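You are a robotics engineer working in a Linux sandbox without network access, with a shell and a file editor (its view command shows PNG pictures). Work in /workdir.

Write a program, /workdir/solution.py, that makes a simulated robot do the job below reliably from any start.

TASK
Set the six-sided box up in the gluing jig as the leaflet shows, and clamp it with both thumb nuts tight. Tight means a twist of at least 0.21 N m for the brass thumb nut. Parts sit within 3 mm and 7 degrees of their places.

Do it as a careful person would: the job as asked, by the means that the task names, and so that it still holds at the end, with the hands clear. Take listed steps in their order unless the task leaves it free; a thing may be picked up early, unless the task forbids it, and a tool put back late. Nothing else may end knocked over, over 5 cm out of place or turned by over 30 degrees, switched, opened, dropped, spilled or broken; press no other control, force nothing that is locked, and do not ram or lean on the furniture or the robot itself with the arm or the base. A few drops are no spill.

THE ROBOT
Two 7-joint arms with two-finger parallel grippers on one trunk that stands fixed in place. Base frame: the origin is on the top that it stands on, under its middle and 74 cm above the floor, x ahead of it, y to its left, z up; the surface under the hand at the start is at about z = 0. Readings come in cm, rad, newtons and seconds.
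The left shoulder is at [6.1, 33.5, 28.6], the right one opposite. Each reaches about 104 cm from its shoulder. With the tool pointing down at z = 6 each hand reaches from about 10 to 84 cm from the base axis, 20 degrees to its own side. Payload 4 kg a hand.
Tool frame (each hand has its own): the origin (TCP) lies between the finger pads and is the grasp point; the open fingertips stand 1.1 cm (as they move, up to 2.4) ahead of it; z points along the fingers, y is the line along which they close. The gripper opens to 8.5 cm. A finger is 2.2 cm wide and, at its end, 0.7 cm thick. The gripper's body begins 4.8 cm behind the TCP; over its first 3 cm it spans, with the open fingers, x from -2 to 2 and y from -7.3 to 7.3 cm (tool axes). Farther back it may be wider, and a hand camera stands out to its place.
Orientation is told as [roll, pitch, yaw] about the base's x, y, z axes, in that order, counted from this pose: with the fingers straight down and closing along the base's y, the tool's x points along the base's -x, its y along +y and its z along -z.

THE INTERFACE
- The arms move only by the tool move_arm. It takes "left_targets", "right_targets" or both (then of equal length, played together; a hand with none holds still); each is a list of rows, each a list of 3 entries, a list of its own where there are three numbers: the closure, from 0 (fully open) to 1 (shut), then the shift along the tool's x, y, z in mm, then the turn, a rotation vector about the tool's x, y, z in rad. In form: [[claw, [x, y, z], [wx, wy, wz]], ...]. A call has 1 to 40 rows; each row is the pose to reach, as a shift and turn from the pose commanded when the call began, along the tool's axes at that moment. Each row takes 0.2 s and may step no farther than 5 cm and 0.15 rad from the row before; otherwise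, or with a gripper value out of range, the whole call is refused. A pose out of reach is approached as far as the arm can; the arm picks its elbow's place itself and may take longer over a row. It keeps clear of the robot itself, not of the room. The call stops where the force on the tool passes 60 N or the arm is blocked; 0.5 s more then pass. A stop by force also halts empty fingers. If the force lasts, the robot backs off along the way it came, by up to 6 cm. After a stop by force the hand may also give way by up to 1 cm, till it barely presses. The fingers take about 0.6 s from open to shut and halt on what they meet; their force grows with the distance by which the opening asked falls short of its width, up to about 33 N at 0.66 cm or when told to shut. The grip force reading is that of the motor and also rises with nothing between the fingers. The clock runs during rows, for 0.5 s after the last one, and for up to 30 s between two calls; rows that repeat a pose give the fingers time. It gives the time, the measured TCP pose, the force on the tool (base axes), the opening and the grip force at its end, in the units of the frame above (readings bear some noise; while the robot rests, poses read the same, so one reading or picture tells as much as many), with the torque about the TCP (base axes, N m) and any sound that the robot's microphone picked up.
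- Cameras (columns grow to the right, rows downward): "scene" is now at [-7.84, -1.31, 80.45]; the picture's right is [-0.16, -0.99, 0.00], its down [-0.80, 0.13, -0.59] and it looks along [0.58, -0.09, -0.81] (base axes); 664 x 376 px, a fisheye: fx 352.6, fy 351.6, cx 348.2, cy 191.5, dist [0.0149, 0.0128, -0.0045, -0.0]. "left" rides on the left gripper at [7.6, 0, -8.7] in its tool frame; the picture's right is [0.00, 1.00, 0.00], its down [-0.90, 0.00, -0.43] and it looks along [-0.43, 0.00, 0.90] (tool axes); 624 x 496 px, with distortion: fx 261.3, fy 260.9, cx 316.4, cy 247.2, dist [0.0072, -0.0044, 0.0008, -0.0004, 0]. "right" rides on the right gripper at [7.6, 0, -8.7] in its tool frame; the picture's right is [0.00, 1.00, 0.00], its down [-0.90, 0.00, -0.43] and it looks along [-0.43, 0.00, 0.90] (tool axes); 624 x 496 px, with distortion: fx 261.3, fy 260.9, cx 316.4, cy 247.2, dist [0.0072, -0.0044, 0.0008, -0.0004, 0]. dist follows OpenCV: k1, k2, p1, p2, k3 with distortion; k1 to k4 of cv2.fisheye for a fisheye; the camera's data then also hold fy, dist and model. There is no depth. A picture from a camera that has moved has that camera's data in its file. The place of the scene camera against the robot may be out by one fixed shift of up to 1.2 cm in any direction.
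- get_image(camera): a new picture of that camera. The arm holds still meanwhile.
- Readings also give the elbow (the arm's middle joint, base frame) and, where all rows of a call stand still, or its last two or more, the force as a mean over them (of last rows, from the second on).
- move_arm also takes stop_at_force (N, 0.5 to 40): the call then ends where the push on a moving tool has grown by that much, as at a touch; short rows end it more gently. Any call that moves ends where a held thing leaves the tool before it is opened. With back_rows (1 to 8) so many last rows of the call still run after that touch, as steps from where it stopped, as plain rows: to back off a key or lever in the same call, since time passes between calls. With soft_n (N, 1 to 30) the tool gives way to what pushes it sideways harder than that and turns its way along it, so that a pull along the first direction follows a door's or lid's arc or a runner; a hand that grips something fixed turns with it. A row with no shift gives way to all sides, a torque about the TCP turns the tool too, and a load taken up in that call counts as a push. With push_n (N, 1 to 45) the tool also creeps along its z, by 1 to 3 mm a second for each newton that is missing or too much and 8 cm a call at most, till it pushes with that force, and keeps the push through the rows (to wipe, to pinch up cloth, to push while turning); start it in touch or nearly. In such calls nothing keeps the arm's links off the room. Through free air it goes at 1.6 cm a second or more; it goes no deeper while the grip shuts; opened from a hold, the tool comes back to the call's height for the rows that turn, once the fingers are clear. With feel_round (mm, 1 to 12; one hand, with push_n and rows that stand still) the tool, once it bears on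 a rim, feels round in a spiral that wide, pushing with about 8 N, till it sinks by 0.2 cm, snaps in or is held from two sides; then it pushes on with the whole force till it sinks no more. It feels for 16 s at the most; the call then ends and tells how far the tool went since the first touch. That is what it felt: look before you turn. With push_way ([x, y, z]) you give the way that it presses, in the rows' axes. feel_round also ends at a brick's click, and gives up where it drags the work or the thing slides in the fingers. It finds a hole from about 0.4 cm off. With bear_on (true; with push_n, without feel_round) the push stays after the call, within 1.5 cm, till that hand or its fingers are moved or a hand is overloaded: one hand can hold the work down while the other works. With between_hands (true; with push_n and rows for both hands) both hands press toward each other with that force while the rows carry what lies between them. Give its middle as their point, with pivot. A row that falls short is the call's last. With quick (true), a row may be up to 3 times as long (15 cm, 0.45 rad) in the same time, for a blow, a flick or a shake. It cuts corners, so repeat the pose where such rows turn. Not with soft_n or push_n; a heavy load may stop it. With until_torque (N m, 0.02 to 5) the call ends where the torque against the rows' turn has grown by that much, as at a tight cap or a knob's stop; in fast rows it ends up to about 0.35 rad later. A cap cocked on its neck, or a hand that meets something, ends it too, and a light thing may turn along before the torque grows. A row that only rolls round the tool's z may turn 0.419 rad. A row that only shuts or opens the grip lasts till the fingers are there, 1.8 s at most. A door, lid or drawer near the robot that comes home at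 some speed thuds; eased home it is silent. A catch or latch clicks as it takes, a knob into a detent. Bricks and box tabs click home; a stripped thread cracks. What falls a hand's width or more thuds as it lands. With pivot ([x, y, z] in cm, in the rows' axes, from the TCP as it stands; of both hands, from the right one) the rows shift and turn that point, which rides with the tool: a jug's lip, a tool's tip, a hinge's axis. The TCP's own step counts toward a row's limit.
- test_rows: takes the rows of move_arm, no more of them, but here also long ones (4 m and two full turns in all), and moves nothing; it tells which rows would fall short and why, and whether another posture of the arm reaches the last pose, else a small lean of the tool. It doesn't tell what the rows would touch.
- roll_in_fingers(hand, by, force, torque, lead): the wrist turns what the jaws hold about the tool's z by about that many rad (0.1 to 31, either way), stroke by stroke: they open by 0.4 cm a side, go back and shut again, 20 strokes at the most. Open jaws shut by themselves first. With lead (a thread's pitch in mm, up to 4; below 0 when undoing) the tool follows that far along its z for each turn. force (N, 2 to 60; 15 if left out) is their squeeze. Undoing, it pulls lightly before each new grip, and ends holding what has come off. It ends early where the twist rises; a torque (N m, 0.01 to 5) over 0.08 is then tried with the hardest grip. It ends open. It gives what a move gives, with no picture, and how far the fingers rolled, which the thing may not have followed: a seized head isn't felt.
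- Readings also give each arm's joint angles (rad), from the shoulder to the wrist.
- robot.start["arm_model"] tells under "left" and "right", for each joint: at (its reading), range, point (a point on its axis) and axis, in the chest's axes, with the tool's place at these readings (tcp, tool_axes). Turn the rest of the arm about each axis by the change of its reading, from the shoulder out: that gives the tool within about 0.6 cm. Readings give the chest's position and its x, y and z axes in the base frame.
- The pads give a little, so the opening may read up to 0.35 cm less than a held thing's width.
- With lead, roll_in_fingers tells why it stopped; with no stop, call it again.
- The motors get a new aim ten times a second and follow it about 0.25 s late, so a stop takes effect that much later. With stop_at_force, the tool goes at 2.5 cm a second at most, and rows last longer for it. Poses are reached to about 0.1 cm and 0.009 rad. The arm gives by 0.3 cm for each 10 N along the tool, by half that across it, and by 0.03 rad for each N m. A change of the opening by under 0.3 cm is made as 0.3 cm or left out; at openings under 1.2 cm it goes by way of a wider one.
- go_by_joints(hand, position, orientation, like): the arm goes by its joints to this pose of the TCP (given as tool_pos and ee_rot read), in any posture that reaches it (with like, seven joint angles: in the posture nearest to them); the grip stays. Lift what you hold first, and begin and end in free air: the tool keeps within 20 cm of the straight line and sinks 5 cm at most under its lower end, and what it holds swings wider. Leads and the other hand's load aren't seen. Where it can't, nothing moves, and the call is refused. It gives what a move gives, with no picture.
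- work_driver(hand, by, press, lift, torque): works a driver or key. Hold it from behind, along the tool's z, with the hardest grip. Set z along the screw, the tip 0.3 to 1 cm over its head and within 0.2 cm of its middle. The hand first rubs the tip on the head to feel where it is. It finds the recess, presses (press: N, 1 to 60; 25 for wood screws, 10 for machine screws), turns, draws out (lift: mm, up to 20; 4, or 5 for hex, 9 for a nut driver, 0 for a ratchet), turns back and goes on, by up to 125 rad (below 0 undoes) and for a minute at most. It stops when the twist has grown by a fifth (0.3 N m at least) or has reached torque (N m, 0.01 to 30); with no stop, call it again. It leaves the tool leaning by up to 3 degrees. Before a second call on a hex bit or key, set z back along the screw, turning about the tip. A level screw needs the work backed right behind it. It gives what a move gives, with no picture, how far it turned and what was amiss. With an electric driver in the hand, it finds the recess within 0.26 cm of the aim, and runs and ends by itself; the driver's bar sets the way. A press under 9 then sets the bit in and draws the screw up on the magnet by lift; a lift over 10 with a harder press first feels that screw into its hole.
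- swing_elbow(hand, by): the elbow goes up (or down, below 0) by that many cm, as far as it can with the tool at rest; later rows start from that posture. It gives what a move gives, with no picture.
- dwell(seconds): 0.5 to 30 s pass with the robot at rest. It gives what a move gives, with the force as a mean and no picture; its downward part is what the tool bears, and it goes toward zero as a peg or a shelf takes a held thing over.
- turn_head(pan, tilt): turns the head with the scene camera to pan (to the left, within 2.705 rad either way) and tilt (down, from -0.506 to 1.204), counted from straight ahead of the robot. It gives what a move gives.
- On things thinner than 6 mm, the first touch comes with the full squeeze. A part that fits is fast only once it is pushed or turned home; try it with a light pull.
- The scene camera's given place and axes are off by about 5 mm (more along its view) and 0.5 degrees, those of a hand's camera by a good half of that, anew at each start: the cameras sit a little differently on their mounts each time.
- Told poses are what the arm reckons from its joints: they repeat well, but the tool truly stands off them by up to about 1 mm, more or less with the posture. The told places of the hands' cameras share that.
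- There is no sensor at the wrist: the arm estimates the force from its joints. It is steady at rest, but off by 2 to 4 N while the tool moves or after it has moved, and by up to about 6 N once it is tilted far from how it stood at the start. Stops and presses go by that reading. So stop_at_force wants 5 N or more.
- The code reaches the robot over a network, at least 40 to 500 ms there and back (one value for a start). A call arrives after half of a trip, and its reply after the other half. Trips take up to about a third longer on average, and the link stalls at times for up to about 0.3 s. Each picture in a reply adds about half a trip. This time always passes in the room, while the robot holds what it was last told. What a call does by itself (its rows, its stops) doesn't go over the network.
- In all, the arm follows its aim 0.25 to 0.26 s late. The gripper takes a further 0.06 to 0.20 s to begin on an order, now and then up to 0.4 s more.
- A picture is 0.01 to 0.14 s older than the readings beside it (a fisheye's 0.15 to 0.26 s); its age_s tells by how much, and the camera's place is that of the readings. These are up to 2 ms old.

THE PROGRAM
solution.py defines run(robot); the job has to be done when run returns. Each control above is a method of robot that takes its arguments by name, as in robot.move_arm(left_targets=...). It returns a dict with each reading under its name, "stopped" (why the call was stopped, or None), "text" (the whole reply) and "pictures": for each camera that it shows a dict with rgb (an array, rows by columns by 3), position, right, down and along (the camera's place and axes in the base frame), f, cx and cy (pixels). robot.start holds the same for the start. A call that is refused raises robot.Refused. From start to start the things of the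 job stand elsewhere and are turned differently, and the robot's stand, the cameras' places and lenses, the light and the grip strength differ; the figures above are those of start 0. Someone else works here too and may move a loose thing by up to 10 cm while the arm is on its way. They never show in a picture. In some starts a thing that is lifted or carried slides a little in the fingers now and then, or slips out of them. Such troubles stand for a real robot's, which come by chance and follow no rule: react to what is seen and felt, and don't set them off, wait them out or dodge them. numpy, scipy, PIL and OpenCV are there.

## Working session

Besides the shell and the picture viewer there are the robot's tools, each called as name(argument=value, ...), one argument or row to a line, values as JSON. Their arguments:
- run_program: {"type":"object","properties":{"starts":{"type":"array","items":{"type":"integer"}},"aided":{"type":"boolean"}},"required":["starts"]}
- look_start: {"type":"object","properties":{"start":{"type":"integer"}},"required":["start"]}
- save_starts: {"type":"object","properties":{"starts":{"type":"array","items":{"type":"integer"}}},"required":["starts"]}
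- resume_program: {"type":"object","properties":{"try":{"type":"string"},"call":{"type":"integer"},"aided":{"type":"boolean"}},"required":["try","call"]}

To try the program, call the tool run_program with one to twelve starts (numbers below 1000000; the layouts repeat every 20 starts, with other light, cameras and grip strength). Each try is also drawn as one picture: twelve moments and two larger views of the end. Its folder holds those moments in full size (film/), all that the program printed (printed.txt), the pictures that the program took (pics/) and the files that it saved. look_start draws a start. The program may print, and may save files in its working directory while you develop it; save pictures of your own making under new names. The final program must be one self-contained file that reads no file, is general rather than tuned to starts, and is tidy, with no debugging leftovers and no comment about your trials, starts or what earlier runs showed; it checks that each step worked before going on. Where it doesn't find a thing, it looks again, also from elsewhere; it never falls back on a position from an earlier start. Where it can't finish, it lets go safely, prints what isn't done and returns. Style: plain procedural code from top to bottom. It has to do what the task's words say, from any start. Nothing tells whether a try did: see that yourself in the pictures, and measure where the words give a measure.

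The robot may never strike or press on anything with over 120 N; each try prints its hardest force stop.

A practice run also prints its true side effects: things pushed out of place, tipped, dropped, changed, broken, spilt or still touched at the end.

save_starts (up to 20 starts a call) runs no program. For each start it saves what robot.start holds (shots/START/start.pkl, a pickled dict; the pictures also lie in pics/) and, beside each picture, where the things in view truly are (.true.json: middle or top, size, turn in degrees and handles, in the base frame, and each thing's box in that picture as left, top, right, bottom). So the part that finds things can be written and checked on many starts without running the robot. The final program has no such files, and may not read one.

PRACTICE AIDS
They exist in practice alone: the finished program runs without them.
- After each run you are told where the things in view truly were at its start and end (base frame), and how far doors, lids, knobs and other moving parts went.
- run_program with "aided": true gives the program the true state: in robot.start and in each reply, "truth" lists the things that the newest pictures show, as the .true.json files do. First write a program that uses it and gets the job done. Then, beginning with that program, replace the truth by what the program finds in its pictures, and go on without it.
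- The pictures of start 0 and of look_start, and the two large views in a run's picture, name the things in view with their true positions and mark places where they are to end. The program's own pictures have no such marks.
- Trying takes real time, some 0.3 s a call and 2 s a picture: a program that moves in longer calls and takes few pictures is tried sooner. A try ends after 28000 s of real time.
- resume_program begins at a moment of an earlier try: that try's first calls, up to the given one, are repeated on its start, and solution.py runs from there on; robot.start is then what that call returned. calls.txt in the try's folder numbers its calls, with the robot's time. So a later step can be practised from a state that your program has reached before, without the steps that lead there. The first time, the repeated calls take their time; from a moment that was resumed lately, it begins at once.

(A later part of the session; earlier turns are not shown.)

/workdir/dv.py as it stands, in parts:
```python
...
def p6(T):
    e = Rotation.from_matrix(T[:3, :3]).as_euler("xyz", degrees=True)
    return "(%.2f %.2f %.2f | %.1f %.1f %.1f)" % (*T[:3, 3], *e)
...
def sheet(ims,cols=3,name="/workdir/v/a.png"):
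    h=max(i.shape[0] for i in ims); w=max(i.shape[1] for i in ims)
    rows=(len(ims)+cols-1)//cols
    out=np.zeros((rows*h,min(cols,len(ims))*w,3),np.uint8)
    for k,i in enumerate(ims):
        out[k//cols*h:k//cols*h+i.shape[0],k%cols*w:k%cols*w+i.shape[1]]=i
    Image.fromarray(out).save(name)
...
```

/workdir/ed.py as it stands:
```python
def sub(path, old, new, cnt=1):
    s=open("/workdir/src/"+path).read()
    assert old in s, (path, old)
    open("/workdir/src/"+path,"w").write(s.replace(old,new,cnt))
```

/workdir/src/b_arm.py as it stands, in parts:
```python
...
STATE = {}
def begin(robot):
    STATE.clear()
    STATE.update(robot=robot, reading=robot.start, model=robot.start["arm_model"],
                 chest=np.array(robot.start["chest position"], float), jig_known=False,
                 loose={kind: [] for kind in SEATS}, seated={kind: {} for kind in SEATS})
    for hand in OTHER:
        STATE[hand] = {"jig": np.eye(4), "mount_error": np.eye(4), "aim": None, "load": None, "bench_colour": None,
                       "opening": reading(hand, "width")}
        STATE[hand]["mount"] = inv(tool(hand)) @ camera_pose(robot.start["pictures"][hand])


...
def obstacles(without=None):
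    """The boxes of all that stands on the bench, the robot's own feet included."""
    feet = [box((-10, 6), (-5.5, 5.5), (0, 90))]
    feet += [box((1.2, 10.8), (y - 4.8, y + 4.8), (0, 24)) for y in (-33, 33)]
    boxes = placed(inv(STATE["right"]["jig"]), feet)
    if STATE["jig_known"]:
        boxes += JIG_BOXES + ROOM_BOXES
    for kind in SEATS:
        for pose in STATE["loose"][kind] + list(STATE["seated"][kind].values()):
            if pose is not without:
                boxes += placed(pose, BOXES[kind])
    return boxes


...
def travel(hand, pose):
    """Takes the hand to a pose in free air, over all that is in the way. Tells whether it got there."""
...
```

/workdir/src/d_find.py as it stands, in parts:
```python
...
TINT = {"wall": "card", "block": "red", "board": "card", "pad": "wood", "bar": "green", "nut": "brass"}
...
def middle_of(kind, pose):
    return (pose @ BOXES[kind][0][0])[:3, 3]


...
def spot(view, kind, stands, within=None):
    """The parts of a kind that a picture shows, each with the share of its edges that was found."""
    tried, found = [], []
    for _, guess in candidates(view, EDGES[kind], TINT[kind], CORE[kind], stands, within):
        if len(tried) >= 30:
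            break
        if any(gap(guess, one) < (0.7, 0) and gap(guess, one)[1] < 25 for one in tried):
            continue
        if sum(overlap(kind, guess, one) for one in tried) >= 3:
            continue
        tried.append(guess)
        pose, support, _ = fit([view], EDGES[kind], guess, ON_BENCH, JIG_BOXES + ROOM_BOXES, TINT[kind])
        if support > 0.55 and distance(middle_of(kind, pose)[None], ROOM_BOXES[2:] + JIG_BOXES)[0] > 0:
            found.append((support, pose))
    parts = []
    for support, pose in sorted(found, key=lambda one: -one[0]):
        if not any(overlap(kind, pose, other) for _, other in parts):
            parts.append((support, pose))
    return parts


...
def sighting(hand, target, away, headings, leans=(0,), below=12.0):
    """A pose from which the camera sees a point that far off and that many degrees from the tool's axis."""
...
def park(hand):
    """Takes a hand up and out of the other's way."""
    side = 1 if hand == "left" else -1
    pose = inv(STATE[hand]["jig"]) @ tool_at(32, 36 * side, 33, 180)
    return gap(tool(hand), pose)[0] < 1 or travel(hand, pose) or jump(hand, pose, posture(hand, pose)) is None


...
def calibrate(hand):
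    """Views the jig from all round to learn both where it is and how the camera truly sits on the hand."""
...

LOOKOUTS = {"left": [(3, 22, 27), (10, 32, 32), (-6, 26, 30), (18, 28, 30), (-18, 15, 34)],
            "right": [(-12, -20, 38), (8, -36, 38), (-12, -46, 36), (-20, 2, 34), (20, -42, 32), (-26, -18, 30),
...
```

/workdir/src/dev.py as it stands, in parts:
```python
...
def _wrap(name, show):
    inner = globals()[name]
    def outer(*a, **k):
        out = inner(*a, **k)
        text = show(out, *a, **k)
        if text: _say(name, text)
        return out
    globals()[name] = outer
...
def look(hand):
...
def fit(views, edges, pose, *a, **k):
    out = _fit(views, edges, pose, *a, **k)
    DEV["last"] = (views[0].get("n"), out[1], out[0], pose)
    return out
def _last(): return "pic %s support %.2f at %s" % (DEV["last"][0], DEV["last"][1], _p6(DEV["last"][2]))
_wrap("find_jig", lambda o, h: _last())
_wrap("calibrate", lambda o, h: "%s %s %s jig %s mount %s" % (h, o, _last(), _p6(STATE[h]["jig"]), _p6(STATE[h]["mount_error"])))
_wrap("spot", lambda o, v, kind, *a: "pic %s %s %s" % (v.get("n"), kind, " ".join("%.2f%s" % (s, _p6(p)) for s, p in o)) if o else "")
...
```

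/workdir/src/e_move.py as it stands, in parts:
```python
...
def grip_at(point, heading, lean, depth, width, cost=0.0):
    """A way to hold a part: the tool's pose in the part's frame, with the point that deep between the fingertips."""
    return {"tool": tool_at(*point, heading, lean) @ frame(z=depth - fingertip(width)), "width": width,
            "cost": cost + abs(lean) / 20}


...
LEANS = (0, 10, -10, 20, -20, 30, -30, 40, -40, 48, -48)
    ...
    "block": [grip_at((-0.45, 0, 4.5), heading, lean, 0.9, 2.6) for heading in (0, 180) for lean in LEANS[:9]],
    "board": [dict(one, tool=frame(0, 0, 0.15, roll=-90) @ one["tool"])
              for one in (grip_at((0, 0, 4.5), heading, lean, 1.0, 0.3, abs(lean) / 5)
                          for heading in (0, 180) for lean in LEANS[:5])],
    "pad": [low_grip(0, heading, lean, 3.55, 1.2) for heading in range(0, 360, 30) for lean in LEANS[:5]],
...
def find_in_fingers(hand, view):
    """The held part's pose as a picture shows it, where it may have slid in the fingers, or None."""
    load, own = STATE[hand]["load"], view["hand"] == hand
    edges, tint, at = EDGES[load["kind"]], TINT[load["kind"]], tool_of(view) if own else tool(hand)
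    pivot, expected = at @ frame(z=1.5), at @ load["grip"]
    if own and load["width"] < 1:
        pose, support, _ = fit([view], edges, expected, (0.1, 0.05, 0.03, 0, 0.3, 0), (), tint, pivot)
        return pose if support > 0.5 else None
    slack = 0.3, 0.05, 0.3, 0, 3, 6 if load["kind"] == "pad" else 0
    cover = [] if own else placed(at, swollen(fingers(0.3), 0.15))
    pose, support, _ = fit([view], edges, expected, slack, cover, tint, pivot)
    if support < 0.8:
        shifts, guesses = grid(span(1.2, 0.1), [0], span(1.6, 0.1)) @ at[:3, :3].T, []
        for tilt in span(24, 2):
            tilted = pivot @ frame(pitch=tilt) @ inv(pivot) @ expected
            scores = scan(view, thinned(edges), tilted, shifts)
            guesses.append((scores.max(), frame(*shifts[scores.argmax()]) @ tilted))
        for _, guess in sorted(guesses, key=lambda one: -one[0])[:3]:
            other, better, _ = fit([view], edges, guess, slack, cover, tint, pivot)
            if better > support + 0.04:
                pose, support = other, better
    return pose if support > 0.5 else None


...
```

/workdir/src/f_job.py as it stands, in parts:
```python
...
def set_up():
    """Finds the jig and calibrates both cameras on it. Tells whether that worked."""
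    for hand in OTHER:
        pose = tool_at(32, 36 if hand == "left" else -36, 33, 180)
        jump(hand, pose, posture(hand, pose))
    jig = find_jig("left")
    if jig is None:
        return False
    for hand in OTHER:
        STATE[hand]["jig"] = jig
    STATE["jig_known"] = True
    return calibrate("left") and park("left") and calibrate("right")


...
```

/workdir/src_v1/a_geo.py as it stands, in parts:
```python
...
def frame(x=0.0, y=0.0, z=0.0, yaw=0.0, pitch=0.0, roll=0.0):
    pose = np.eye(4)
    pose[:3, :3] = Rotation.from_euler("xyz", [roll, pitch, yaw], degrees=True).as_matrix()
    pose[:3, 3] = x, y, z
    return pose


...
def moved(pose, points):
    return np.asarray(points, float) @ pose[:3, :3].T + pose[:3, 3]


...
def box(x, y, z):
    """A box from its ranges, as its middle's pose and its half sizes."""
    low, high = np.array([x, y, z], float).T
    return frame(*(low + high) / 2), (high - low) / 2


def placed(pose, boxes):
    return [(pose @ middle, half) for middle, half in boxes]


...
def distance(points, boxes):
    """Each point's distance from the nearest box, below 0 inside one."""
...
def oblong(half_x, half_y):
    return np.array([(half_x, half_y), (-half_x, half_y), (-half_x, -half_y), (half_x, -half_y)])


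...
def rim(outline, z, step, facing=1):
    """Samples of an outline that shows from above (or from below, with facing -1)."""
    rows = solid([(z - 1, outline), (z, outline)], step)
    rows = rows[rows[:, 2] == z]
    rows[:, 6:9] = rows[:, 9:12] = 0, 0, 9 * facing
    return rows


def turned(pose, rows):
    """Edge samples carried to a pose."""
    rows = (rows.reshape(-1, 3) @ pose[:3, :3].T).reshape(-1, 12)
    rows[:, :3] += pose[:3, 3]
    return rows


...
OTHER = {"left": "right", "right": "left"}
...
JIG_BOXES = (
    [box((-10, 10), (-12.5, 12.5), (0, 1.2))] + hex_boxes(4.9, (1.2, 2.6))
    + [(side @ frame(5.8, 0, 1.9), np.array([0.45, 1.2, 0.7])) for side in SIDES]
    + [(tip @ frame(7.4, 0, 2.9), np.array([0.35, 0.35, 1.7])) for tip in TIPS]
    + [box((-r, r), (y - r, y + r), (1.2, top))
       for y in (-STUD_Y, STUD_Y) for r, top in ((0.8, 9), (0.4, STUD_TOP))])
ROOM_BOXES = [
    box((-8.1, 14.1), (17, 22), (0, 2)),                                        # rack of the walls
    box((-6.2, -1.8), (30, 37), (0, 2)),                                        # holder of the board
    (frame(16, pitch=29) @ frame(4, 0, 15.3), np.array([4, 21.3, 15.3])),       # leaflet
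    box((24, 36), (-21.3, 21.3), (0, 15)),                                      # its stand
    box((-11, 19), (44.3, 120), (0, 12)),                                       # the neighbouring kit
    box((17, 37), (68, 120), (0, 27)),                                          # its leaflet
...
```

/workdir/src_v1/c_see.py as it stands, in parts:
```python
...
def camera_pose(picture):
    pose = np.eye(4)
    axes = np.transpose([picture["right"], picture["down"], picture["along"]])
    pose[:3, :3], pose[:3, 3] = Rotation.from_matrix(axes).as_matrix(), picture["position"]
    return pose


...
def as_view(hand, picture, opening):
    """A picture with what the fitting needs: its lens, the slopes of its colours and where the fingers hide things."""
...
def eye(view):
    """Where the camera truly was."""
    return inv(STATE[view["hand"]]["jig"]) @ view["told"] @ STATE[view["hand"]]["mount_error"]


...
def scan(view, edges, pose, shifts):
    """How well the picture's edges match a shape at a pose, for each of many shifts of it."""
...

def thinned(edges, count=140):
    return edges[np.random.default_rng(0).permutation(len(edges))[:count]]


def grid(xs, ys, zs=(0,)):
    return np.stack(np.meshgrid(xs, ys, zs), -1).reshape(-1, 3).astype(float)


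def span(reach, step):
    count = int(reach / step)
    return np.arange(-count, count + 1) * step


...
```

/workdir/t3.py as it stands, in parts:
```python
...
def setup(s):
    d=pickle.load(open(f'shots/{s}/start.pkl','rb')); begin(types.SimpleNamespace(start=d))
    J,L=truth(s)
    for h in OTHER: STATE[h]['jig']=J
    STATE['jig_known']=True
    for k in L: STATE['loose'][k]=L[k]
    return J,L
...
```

View /workdir/v/a.png

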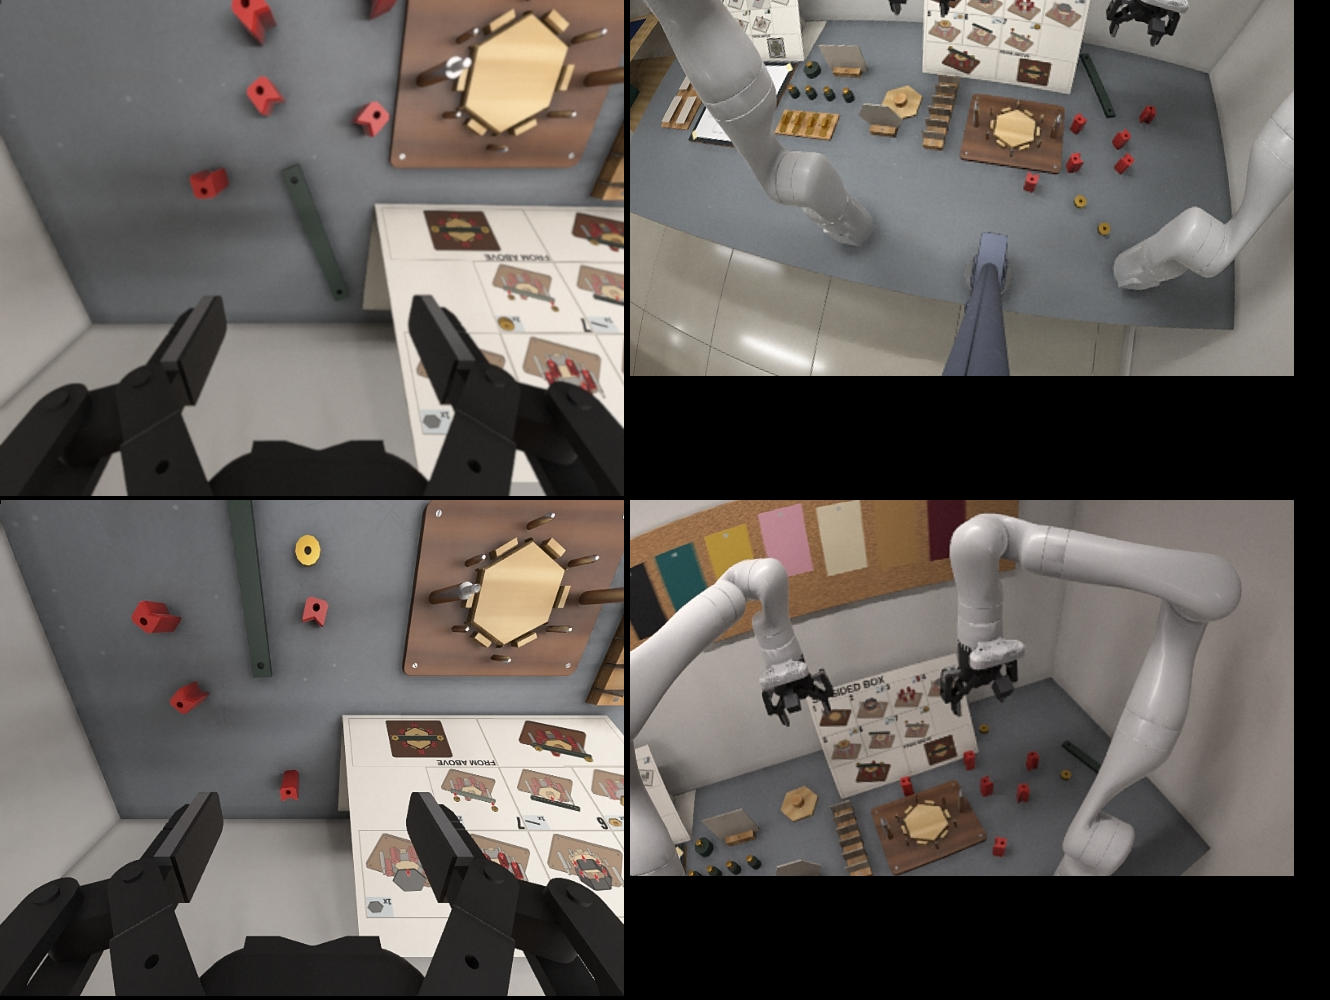

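```bash
cd /workdir; cat > x.py <<'E'
from t3 import *
LEAF=frame(16,pitch=29)
ims=[]
for s in range(20):
    J,L=setup(s); d=STATE['reading']
    pic=d['pictures']['scene']; im=np.ascontiguousarray(pic['rgb']).copy()
    C=camera_pose(pic)
    def proj(P):
        q=moved(inv(C)@J,P); ok=q[:,2]>1
        px=cv2.fisheye.projectPoints(q[ok][None],np.zeros(3),np.zeros(3),np.array([[pic['f'],0,pic['cx']],[0,pic['fy'],pic['cy']],[0,0,1]]),np.array(pic['dist'][:4]))[0][0]
        return px
    pts=np.vstack([np.linspace(a,b,30) for a,b in (((0,-21.3,0),(0,21.3,0)),((0,-21.3,0),(0,-21.3,30.6)),((0,21.3,0),(0,21.3,30.6)))])
    for p in proj(moved(LEAF,pts)): cv2.circle(im,(int(p[0]),int(p[1])),1,(0,255,0),-1)
    for p in proj(np.vstack([np.linspace((-43,-63,0),(37.5,-63,0),40),np.linspace((37.5,-63,0),(37.5,60,0),40),np.linspace((-11,44.3,0),(19,44.3,0),20)])): cv2.circle(im,(int(p[0]),int(p[1])),1,(255,0,255),-1)
    c=proj(np.array([[14.,-10,0]]))[0]
    x0=int(np.clip(c[0]-200,0,im.shape[1]-380)); y0=int(np.clip(c[1]-120,0,im.shape[0]-220))
    im=np.ascontiguousarray(im[y0:y0+220,x0:x0+380]); cv2.putText(im,str(s),(4,16),0,0.6,(255,255,0),2)
    ims.append(im)
sheet(ims,4)
E
python3 x.py
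```

```text
(no output)
```

View /workdir/v/a.png

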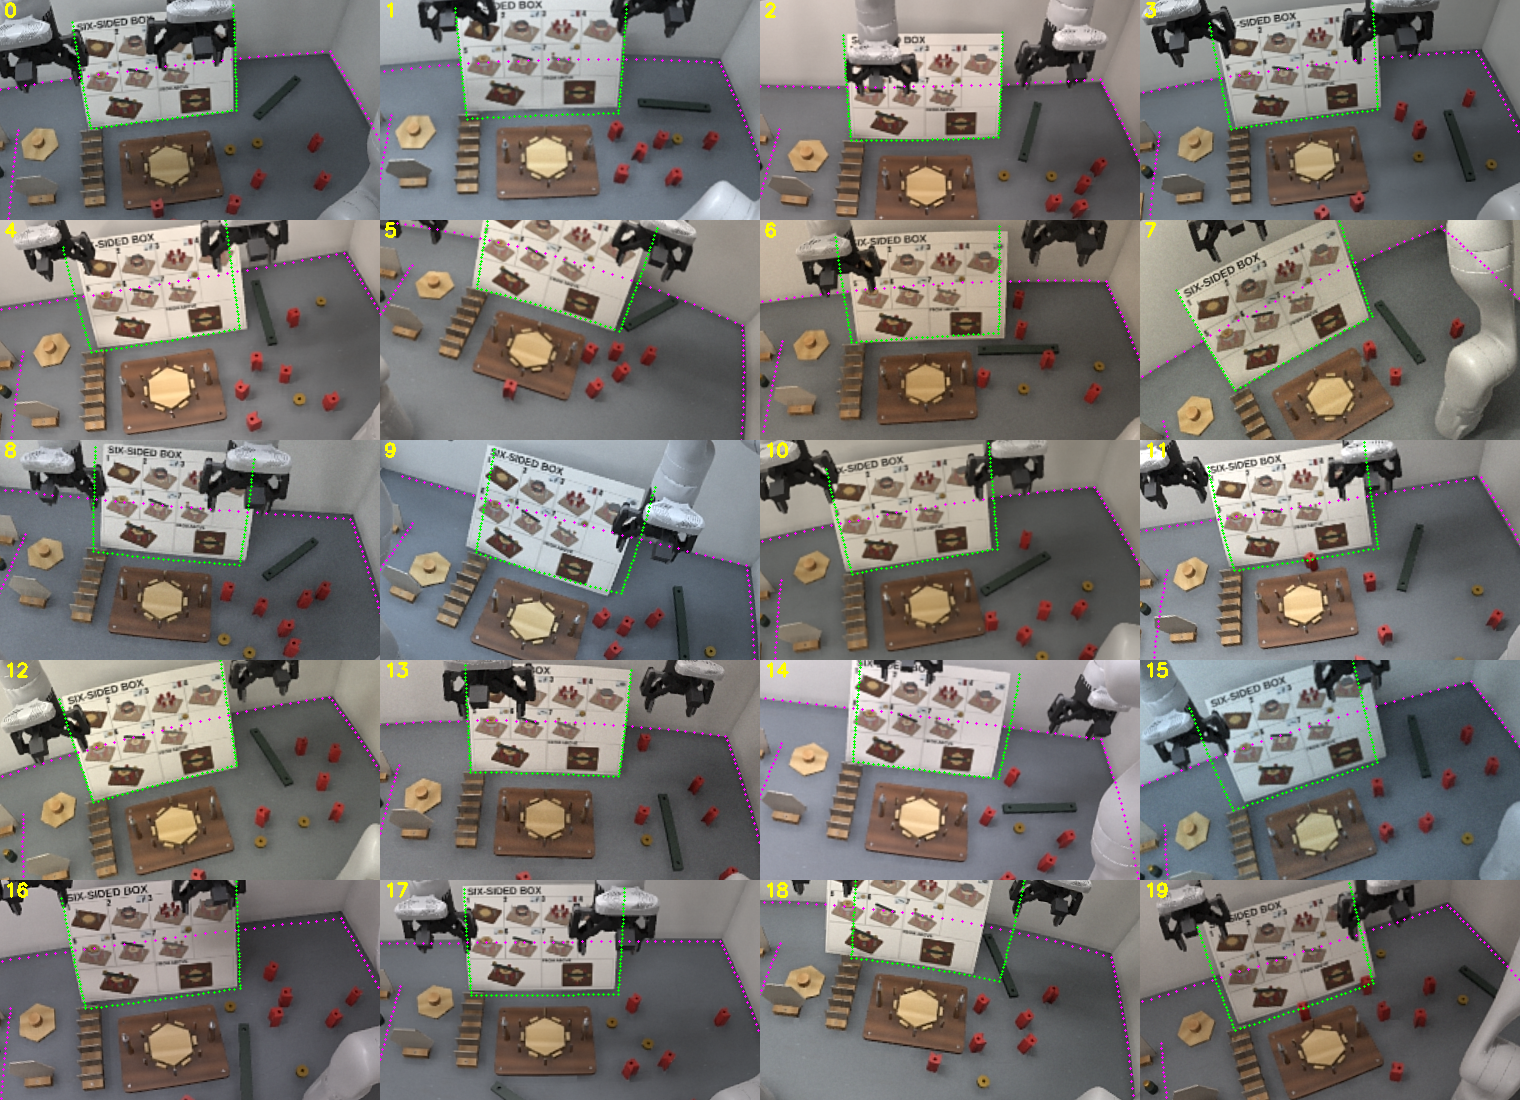

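```bash
cd /workdir; cat > x.py <<'E'
from ed import sub
sub("a_geo.py","""    (frame(16, pitch=29) @ frame(4, 0, 15.3), np.array([4, 21.3, 15.3])),       # leaflet
    box((24, 36), (-21.3, 21.3), (0, 15)),                                      # its stand
""","")
sub("a_geo.py","""ROOM_BOXES = [""","""LEAFLET_EDGES = turned(frame(pitch=-61) @ frame(15.3), rim(oblong(15.3, 21.3), 0, 1.5))
LEAFLET_BOXES = [(frame(pitch=29) @ frame(4, 0, 15.3), np.array([4, 21.3, 15.3])), box((8, 20), (-21.3, 21.3), (0, 15))]
ROOM_BOXES = [""")
sub("b_arm.py","jig_known=False,","fixed=[],")
sub("b_arm.py","""    boxes = placed(inv(STATE["right"]["jig"]), feet)
    if STATE["jig_known"]:
        boxes += JIG_BOXES + ROOM_BOXES
""","""    boxes = placed(inv(STATE["right"]["jig"]), feet) + STATE["fixed"]
""")
sub("d_find.py","""ON_BENCH, JIG_BOXES + ROOM_BOXES, TINT[kind])
        if support > 0.55 and distance(middle_of(kind, pose)[None], ROOM_BOXES[2:] + JIG_BOXES)[0] > 0:""",
"""ON_BENCH, STATE["fixed"], TINT[kind])
        if support > 0.55 and distance(middle_of(kind, pose)[None], STATE["fixed"])[0] > 0:""")
sub("d_find.py","""LOOKOUTS =""","""def find_leaflet(hand):
    \"\"\"Finds where the leaflet stands behind the jig. Gives its boxes, wider ones if it is not made out.\"\"\"
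    for y in (0, -15, 15):
        pose = sighting(hand, (12, y, 0), 42, (180, 200, 160), (15, 5, 25), 20)
        if pose is not None and travel(hand, pose):
            view, shifts = look(hand), grid(np.arange(12, 24, 0.25), span(20, 0.25))
            guess = frame(*shifts[scan(view, LEAFLET_EDGES, np.eye(4), shifts).argmax()])
            leaflet, support, _ = fit([view], LEAFLET_EDGES, guess, (0.5, 0.5, 0, 0, 1, 2))
            if support > 0.5:
                return placed(leaflet, LEAFLET_BOXES)
    return placed(frame(16, -3), LEAFLET_BOXES) + placed(frame(16, 8), LEAFLET_BOXES)


LOOKOUTS =""")
sub("f_job.py","""    STATE["jig_known"] = True
    return calibrate("left") and park("left") and calibrate("right")
""","""    STATE["fixed"] = JIG_BOXES + ROOM_BOXES + placed(frame(16), LEAFLET_BOXES)
    if not (calibrate("left") and park("left") and calibrate("right")):
        return False
    STATE["fixed"] = JIG_BOXES + ROOM_BOXES + find_leaflet("right")
    return True
""")
sub("e_move.py","""    "board": [dict(one, tool=frame(0, 0, 0.15, roll=-90) @ one["tool"])
              for one in (grip_at((0, 0, 4.5), heading, lean, 1.0, 0.3, abs(lean) / 5)
                          for heading in (0, 180) for lean in LEANS[:5])],""",
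"""    "board": [dict(one, tool=frame(z=0.15, yaw=side, roll=-90) @ one["tool"], cost=one["cost"] + abs(side) / 30)
              for one in (grip_at((0, 0, 4.5), heading, lean, 1.0, 0.3, abs(lean) / 5)
                          for heading in (0, 180) for lean in LEANS[:5]) for side in (0, 60, -60)],""")
sub("dev.py",'''_wrap("calibrate",''','''_wrap("find_leaflet", lambda o, h: _last())
_wrap("calibrate",''')
s=open('t3.py').read()
s=s.replace("    STATE['jig_known']=True\n","    STATE['fixed']=JIG_BOXES+ROOM_BOXES+placed(frame(16,{18:7,4:-2,6:-2,15:-2,9:2,14:2}.get(s,0)),LEAFLET_BOXES)\n")
open('t3.py','w').write(s)
E
python3 x.py; ./build.sh dev; python3 t3.py 16 7 & python3 t3.py 18 4; wait
cat > x.py <<'E'
from t3 import *
for s in range(20):
    J,L=setup(s); d=STATE['reading']; out=[]
    for h in OTHER:
        view=as_view(h,d['pictures'][h],8.5); shifts=grid(np.arange(12, 24, 0.25), span(20, 0.25))
        guess = frame(*shifts[scan(view, LEAFLET_EDGES, np.eye(4), shifts).argmax()])
        leaflet, support, _ = fit([view], LEAFLET_EDGES, guess, (0.5, 0.5, 0, 0, 1, 2))
        out+=[p6(leaflet),round(support,2)]
    print(s,*out)
E
python3 x.py
```

```text
18 (37,-1)  wall: 0.1 3.1 0.1 0.1 3.2 0.1 block: 0.8 4.0 3.4 0.9 3.3 3.4 board: 0.1 pad: 0.0 bar: 2.0 nut: Sr1.0(20,-19,-70) ? t=22
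16 (27,-1)  wall: 0.0 4.2 0.1 0.1 3.2 0.1 block: 0.9 5.3 3.4 0.9 Sr0.0(43,-31,-140) Sr0.5(12,-2,41) board: 4.5 pad: 0.0 bar: 3.0 nut: Sr2.0(14,-30,131) ? t=25
4 (32,9)  wall: 0.1 4.3 0.1 0.1 3.1 0.1 block: 0.9 3.5 3.4 0.9 3.3 3.5 board: 0.1 pad: 0.0 bar: 2.6 nut: 0.1 ? t=12
7 (27,-11)  wall: 0.0 4.3 0.1 0.0 3.2 0.1 block: 0.9 5.7 3.5 Sr5.5(7,-12,-105) ? ? board: 2.5 pad: 0.0 bar: 2.0 nut: ? ? t=12
0 (16.10 -0.30 0.00 | -0.0 1.5 -0.1) 1.0 (16.37 -0.44 0.00 | -0.0 1.0 -0.6) 1.0
1 (16.49 0.09 0.00 | -0.0 1.3 -0.1) 1.0 (16.18 0.42 0.00 | 0.0 0.7 0.2) 1.0
2 (16.36 -0.47 0.00 | -0.0 0.1 -0.2) 0.9 (15.90 -0.30 0.00 | 0.0 2.7 0.0) 0.86
3 (16.08 0.02 0.00 | -0.0 1.3 -0.2) 1.0 (16.43 -0.34 0.00 | -0.0 0.8 -0.0) 1.0
4 (15.71 -2.02 0.00 | -0.0 1.1 -1.9) 0.71 (16.24 -1.75 0.00 | -0.0 0.7 -1.9) 0.92
5 (16.07 1.07 0.00 | -0.0 0.3 -0.8) 0.89 (15.89 1.40 0.00 | -0.0 0.3 -1.1) 1.0
6 (15.54 -1.78 0.00 | -0.0 0.3 -2.2) 1.0 (15.83 -1.38 0.00 | -0.0 2.7 -0.7) 0.57
7 (15.85 -0.70 0.00 | -0.0 0.4 -0.1) 0.7 (16.22 0.52 0.00 | 0.0 0.7 0.1) 1.0
8 (16.16 -1.58 0.00 | -0.0 2.4 -0.8) 0.88 (15.82 -1.57 0.00 | -0.0 1.5 -0.8) 1.0
9 (15.38 3.78 0.00 | 0.0 -1.1 -2.0) 0.6 (15.67 4.15 0.00 | 0.0 -1.0 -2.0) 0.59
10 (16.14 1.16 0.00 | -0.0 1.9 -0.6) 0.94 (16.29 1.73 0.00 | -0.0 0.9 -0.9) 1.0
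11 (15.92 -0.44 0.00 | -0.0 1.7 -0.2) 0.97 (16.51 0.45 0.00 | 0.0 0.2 0.1) 1.0
12 (15.80 0.15 0.00 | 0.0 0.4 0.6) 0.62 (15.39 0.25 0.00 | -0.0 0.4 -1.2) 1.0
13 (16.18 -0.22 0.00 | -0.0 2.0 -0.0) 1.0 (16.52 0.07 0.00 | 0.0 0.1 0.0) 0.96
14 (16.53 1.57 0.00 | 0.0 1.4 0.0) 0.85 (16.78 1.62 0.00 | 0.0 0.8 0.9) 1.0
15 (16.86 -4.05 0.00 | -0.0 3.2 -0.1) 0.9 (16.96 -3.31 0.00 | 0.0 0.8 0.0) 1.0
16 (14.92 0.51 0.00 | -0.0 0.4 -0.8) 0.54 (15.78 0.69 0.00 | -0.0 0.3 -1.4) 0.63
17 (16.47 0.69 0.00 | -0.0 3.2 -0.1) 0.85 (16.57 0.68 0.00 | -0.0 -1.0 0.1) 0.91
18 (15.46 6.74 0.00 | -0.0 1.3 -0.2) 0.69 (15.39 7.41 0.00 | -0.0 0.5 -0.9) 1.0
19 (16.60 -1.91 0.00 | 0.0 -0.4 -0.2) 0.82 (16.49 -1.82 0.00 | -0.0 1.1 -0.1) 0.96
```

```bash
cd /workdir; cat > x.py <<'E'
from ed import sub
sub("d_find.py","""            guess = frame(*shifts[scan(view, LEAFLET_EDGES, np.eye(4), shifts).argmax()])
            leaflet, support, _ = fit([view], LEAFLET_EDGES, guess, (0.5, 0.5, 0, 0, 1, 2))
""","""            _, guess = best_match(view, LEAFLET_EDGES, [frame(yaw=turn) for turn in span(8, 1)], shifts)[0]
            leaflet, support, _ = fit([view], LEAFLET_EDGES, guess, (0.5, 0.5, 0, 0, 1, 2))
""")
sub("c_see.py","""def thinned(""","""def best_match(view, edges, poses, shifts):
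    \"\"\"Each pose at the shift that suits the picture best, with its score, the best first.\"\"\"
    scores = [scan(view, thinned(edges), pose, shifts) for pose in poses]
    return sorted(((one.max(), frame(*shifts[one.argmax()]) @ pose) for one, pose in zip(scores, poses)),
                  key=lambda match: -match[0])


def thinned(""")
sub("e_move.py","""        shifts, guesses = grid(span(1.2, 0.1), [0], span(1.6, 0.1)) @ at[:3, :3].T, []
        for tilt in span(24, 2):
            tilted = pivot @ frame(pitch=tilt) @ inv(pivot) @ expected
            scores = scan(view, thinned(edges), tilted, shifts)
            guesses.append((scores.max(), frame(*shifts[scores.argmax()]) @ tilted))
        for _, guess in sorted(guesses, key=lambda one: -one[0])[:3]:
""","""        tilted = [pivot @ frame(pitch=tilt) @ inv(pivot) @ expected for tilt in span(24, 2)]
        for _, guess in best_match(view, edges, tilted, grid(span(1.2, 0.1), [0], span(1.6, 0.1)) @ at[:3, :3].T)[:3]:
""")
E
python3 x.py; ./build.sh dev
```

```text
(no output)
```

run_program(
  starts=[1,2,4,5,7,9,11,13,15,16,17,18],
  aided=true,
)

```text
start 1: the program ran to its end; ended at 238 s after 107 calls; force stops 0; side effects: hex wall is still touched; picture: runs/014_start1/film.png
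truly, at the start (base frame, cm): small wall board middle [26.0, 13.5, 2.9], turned -90.0 degrees; small wall board middle [29.6, 13.5, 2.9], turned -90.0 degrees; small wall board middle [33.2, 13.5, 2.9], turned -90.0 degrees; small wall board middle [36.8, 13.5, 2.9], turned -90.0 degrees; small wall board middle [40.4, 13.5, 2.9], turned -90.0 degrees; small wall board middle [44.0, 13.5, 2.9], turned -90.0 degrees; red corner block middle [35.8, -36.5, 2.8], turned 158.0 degrees; red corner block middle [26.3, -24.1, 2.8], turned 76.0 degrees; red corner block middle [34.9, -51.5, 2.8], turned -111.0 degrees; red corner block middle [38.6, -24.4, 2.8], turned 29.0 degrees; red corner block middle [32.0, -29.7, 2.8], turned -24.0 degrees; red corner block middle [24.5, -37.5, 2.8], turned -3.0 degrees; six-sided bottom board middle [28.0, 27.5, 5.9], turned 180.0 degrees; pressing pad middle [42.4, 29.0, 1.5], turned 177.0 degrees; green clamp bar middle [48.5, -45.2, 0.7], turned 85.0 degrees; brass thumb nut middle [36.6, -42.2, 0.9], turned -96.0 degrees
truly, at the end (base frame, cm): small wall board middle [36.5, -3.5, 6.8], turned -60.0 degrees; small wall board middle [29.6, 13.5, 2.9], turned -90.0 degrees; small wall board middle [33.2, 13.5, 2.9], turned -90.0 degrees; small wall board middle [36.8, 13.5, 2.9], turned -90.0 degrees; small wall board middle [40.4, 13.5, 2.9], turned -90.0 degrees; small wall board middle [44.0, 13.5, 2.9], turned -90.0 degrees; red corner block middle [35.8, -36.5, 2.8], turned 158.0 degrees; red corner block middle [26.3, -24.1, 2.8], turned 76.0 degrees; red corner block middle [34.9, -51.5, 2.8], turned -111.0 degrees; red corner block middle [38.6, -24.4, 2.8], turned 29.0 degrees; red corner block middle [32.0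, -29.7, 2.8], turned -24.0 degrees; red corner block middle [24.5, -37.5, 2.8], turned -3.0 degrees; six-sided bottom board middle [28.0, 27.5, 5.9], turned 180.0 degrees; pressing pad middle [42.4, 29.0, 1.5], turned 177.0 degrees; green clamp bar middle [48.5, -45.2, 0.7], turned 85.0 degrees; brass thumb nut middle [36.6, -42.2, 0.9], turned -96.0 degrees
0]
[77 190s] lower_into True off (0.03 -0.01 -0.03 | 0.1 0.1 0.1) force [0.8, 0.5, 1.5]
[78 190s] TRUE held small wall board off in part axes [-0.07  0.02  0.06] tilt 0 yaw -60.0 believed (36.39 -3.44 1.19 | 0.1 0.1 120.0)
[78 190s] seen_home False pic 23 short -0.03
[82 196s] TRUE held small wall board off in part axes [-0.09 -0.06  0.01] tilt 0 yaw -60.0 believed (36.81 -3.26 8.24 | 0.1 0.1 120.0)
[82 196s] measure_grip right True pic 24 support 0.96 change in part frame (0.00 0.00 0.00 | 0.0 0.0 -0.0)
[83 196s] TRUE held small wall board off in part axes [-0.09 -0.06  0.01] tilt 0 yaw -60.0 believed (36.81 -3.26 8.24 | 0.1 0.1 120.0)
[83 196s] measure_grip left True pic 25 support 0.70 change in part frame (-0.01 -0.00 -0.01 | 0.0 0.1 -0.0)
[83 196s] jig_in pic 25 support 0.91 at (-0.02 0.02 0.00 | 0.0 0.0 -0.0)
[86 205s] lower_into True off (-0.03 -0.01 -0.05 | 0.1 0.2 0.1) force [-0.3, 1.4, 2.9]
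[87 205s] TRUE held small wall board off in part axes [-0.07 -0.05  0.09] tilt 0 yaw -60.0 believed (36.42 -3.47 1.16 | 0.1 0.2 120.0)
[87 205s] seen_home False pic 26 short -0.05
[90 209s] TRUE held small wall board off in part axes [-0.04  0.02  0.07] tilt 0 yaw -60.0 believed (36.79 -3.26 8.18 | 0.1 0.2 120.0)
[90 209s] measure_grip right True pic 27 support 0.90 change in part frame (-0.00 0.00 0.00 | -0.0 0.0 0.0)
[91 209s] TRUE held small wall board off in part axes [-0.04  0.02  0.07] tilt 0 yaw -60.0 believed (36.79 -3.26 8.18 | 0.1 0.2 120.0)
[91 209s] measure_grip left True pic 28 support 0.76 change in part frame (0.00 -0.01 -0.01 | -0.0 0.0 -0.0)
[91 209s] jig_in pic 28 support 0.90 at (-0.01 0.00 0.00 | 0.0 0.0 -0.0)
[94 217s] move_arm left (4.50 2.48 7.87 | 179.9 0.1 -59.9) [1.4, 0.5, 1.1] 0.28 stopped in row 9 (left hand): the force on the tool changed by as much 
[102 232s] feel_for_seat True off (-0.01 -0.04 1.10 | -0.2 -0.3 0.1) force [0.5, 1.6, -0.4]
[103 235s] lower_into True off (0.04 -0.04 -0.05 | -0.2 -0.2 0.1) force [0.5, 1.7, 1.9]
[104 235s] TRUE held small wall board off in part axes [-0.1  -0.04  0.09] tilt 0 yaw -60.0 believed (36.42 -3.42 1.16 | -0.2 -0.2 120.0)
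[104 235s] seen_home False pic 29 short -0.05
[105 237s] insert False
[106 237s] TRUE held small wall board off in part axes [-0.12 -0.05  0.02] tilt 0 yaw -60.0 believed (36.50 -3.52 4.63 | -0.1 0.0 119.9)
[107 237s] TRUE held small wall board off in part axes [ 0.02 -0.01 -0.08] tilt 0 yaw -60.0 believed (36.50 -3.52 4.63 | -0.1 0.0 119.9)
Not done: wall
[107 237s] cpu 9

start 2: the program ran to its end; ended at 363 s after 177 calls; force stops 0; side effects: hex wall is still touched; picture: runs/014_start2/film.png
truly, at the start (base frame, cm): small wall board middle [31.0, 18.5, 2.9], turned -90.0 degrees; small wall board middle [34.6, 18.5, 2.9], turned -90.0 degrees; small wall board middle [38.2, 18.5, 2.9], turned -90.0 degrees; small wall board middle [41.8, 18.5, 2.9], turned -90.0 degrees; small wall board middle [45.4, 18.5, 2.9], turned -90.0 degrees; small wall board middle [49.0, 18.5, 2.9], turned -90.0 degrees; red corner block middle [27.0, -38.8, 2.8], turned -85.0 degrees; red corner block middle [33.7, -41.8, 2.8], turned -124.0 degrees; red corner block middle [23.6, -11.8, 2.8], turned -93.0 degrees; red corner block middle [29.7, -32.5, 2.8], turned 176.0 degrees; red corner block middle [38.6, -48.3, 2.8], turned -73.0 degrees; red corner block middle [20.1, -22.2, 2.8], turned -145.0 degrees; six-sided bottom board middle [33.0, 32.5, 5.9], turned 180.0 degrees; pressing pad middle [46.4, 31.8, 1.5], turned -116.0 degrees; green clamp bar middle [55.0, -32.4, 0.7], turned -25.0 degrees; brass thumb nut middle [38.3, -34.4, 0.9], turned 101.0 degrees
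truly, at the end (base frame, cm): small wall board middle [41.4, 1.5, 3.5], turned -60.0 degrees; small wall board middle [37.2, 4.1, 6.8], turned 180.0 degrees; small wall board middle [38.2, 18.5, 2.9], turned -90.0 degrees; small wall board middle [41.8, 18.5, 2.9], turned -90.0 degrees; small wall board middle [45.4, 18.5, 2.9], turned -90.0 degrees; small wall board middle [49.0, 18.5, 2.9], turned -90.0 degrees; red corner block middle [27.0, -38.8, 2.8], turned -85.0 degrees; red corner block middle [33.7, -41.8, 2.8], turned -124.0 degrees; red corner block middle [23.6, -11.8, 2.8], turned -93.0 degrees; red corner block middle [29.7, -32.5, 2.8], turned 176.0 degrees; red corner block middle [38.6, -48.3, 2.8], turned -73.0 degrees; red corner block middle [20.1, -22.2, 2.8], turned -145.0 degrees; six-sided bottom board middle [33.0, 32.5, 5.9], turned 180.0 degrees; pressing pad middle [46.4, 31.8, 1.5], turned -116.0 degrees; green clamp bar middle [55.0, -32.4, 0.7], turned -25.0 degrees; brass thumb nut middle [38.3, -34.4, 0.9], turned 101.0 degrees
2 -0.2)
[141 302s] measure_grip right True pic 30 support 0.83 change in part frame (-0.87 0.00 -0.06 | 0.0 12.6 -0.0)
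[142 302s] TRUE held small wall board off in part axes [ 0.02 -0.03  0.15] tilt 13 yaw 180.0 believed (36.05 4.63 8.07 | 0.0 12.8 -0.2)
[142 302s] measure_grip left True pic 31 support 0.92 change in part frame (0.08 -0.00 0.06 | 0.0 0.0 0.0)
[142 302s] jig_in pic 31 support 0.87 at (0.01 -0.01 0.00 | 0.0 0.0 -0.1)
[145 310s] move_arm left (-2.53 5.16 7.25 | 179.9 42.6 179.9) [2.4, 0.8, -0.7] 0.29 stopped in row 9 (left hand): the force on the tool changed by as much 
[153 324s] feel_for_seat True off (0.04 -0.05 1.10 | 0.1 -0.0 0.0) force [3.8, 1.4, -1.8]
[154 327s] lower_into True off (0.02 -0.01 -0.07 | 0.1 0.0 0.2) force [3.0, 1.5, 1.8]
[155 327s] TRUE held small wall board off in part axes [-0.   -0.03  0.19] tilt 0 yaw 180.0 believed (37.00 4.13 1.06 | 0.2 0.1 -0.1)
[155 327s] seen_home False pic 32 short -0.06
[159 333s] TRUE held small wall board off in part axes [-0.08 -0.01  0.16] tilt 0 yaw 180.0 believed (36.98 4.61 8.09 | 0.1 0.1 -0.3)
[159 333s] measure_grip right True pic 33 support 0.89 change in part frame (0.00 0.00 0.00 | -0.0 0.0 -0.0)
[160 333s] TRUE held small wall board off in part axes [-0.08 -0.01  0.16] tilt 0 yaw 180.0 believed (36.98 4.61 8.09 | 0.1 0.1 -0.3)
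[160 333s] measure_grip left True pic 34 support 1.00 change in part frame (0.06 0.01 0.05 | -0.0 -0.0 0.0)
[160 333s] jig_in pic 34 support 0.82 at (0.03 0.02 0.00 | 0.0 0.0 -0.0)
[163 340s] move_arm left (-2.51 5.24 7.22 | 179.9 42.6 179.9) [1.4, 2.1, -1.2] 0.29 stopped in row 9 (left hand): the force on the tool changed by as much 
[172 357s] feel_for_seat True off (0.29 -0.03 1.08 | 0.1 0.1 -0.0) force [0.5, 1.6, -1.8]
[173 360s] move_arm left (-2.32 5.18 5.98 | 179.9 42.6 179.9) [0.0, 1.5, -1.1] 0.29 stopped in row 12 (left hand): the force on the tool changed by as muc 
[173 360s] lower_into True off (0.25 -0.01 0.14 | 0.1 -0.0 -0.0) force [0.0, 1.5, -1.1]
[174 360s] TRUE held small wall board off in part axes [-0.16 -0.06  0.08] tilt 3 yaw 180.0 believed (37.25 4.16 1.27 | 0.1 0.1 -0.3)
[174 360s] seen_home False pic 35 short 0.14
[175 362s] insert False
[176 362s] TRUE held small wall board off in part axes [-0.21 -0.07  0.04] tilt 3 yaw 180.0 believed (37.30 4.17 4.51 | 0.1 0.1 -0.3)
[177 362s] TRUE held small wall board off in part axes [-0.11 -0.07  0.04] tilt 3 yaw 180.0 believed (37.30 4.17 4.51 | 0.1 0.1 -0.3)
Not done: wall
[177 362s] cpu 15

start 4: the program ran to its end; ended at 340 s after 161 calls; force stops 0; side effects: none; picture: runs/014_start4/film.png
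truly, at the start (base frame, cm): small wall board middle [26.0, 28.5, 2.9], turned -90.0 degrees; small wall board middle [29.6, 28.5, 2.9], turned -90.0 degrees; small wall board middle [33.2, 28.5, 2.9], turned -90.0 degrees; small wall board middle [36.8, 28.5, 2.9], turned -90.0 degrees; small wall board middle [40.4, 28.5, 2.9], turned -90.0 degrees; small wall board middle [44.0, 28.5, 2.9], turned -90.0 degrees; red corner block middle [19.6, -27.8, 2.8], turned -176.0 degrees; red corner block middle [29.6, -19.5, 2.8], turned 156.0 degrees; red corner block middle [19.2, -9.0, 2.8], turned 103.0 degrees; red corner block middle [27.7, -8.2, 2.8], turned 129.0 degrees; red corner block middle [34.4, -13.3, 2.8], turned -9.0 degrees; red corner block middle [45.5, -26.6, 2.8], turned -85.0 degrees; six-sided bottom board middle [28.0, 42.5, 5.9], turned 180.0 degrees; pressing pad middle [49.3, 42.8, 1.5], turned 5.0 degrees; green clamp bar middle [51.4, -19.7, 0.7], turned -2.0 degrees; brass thumb nut middle [50.1, -36.8, 0.9], turned -147.0 degrees
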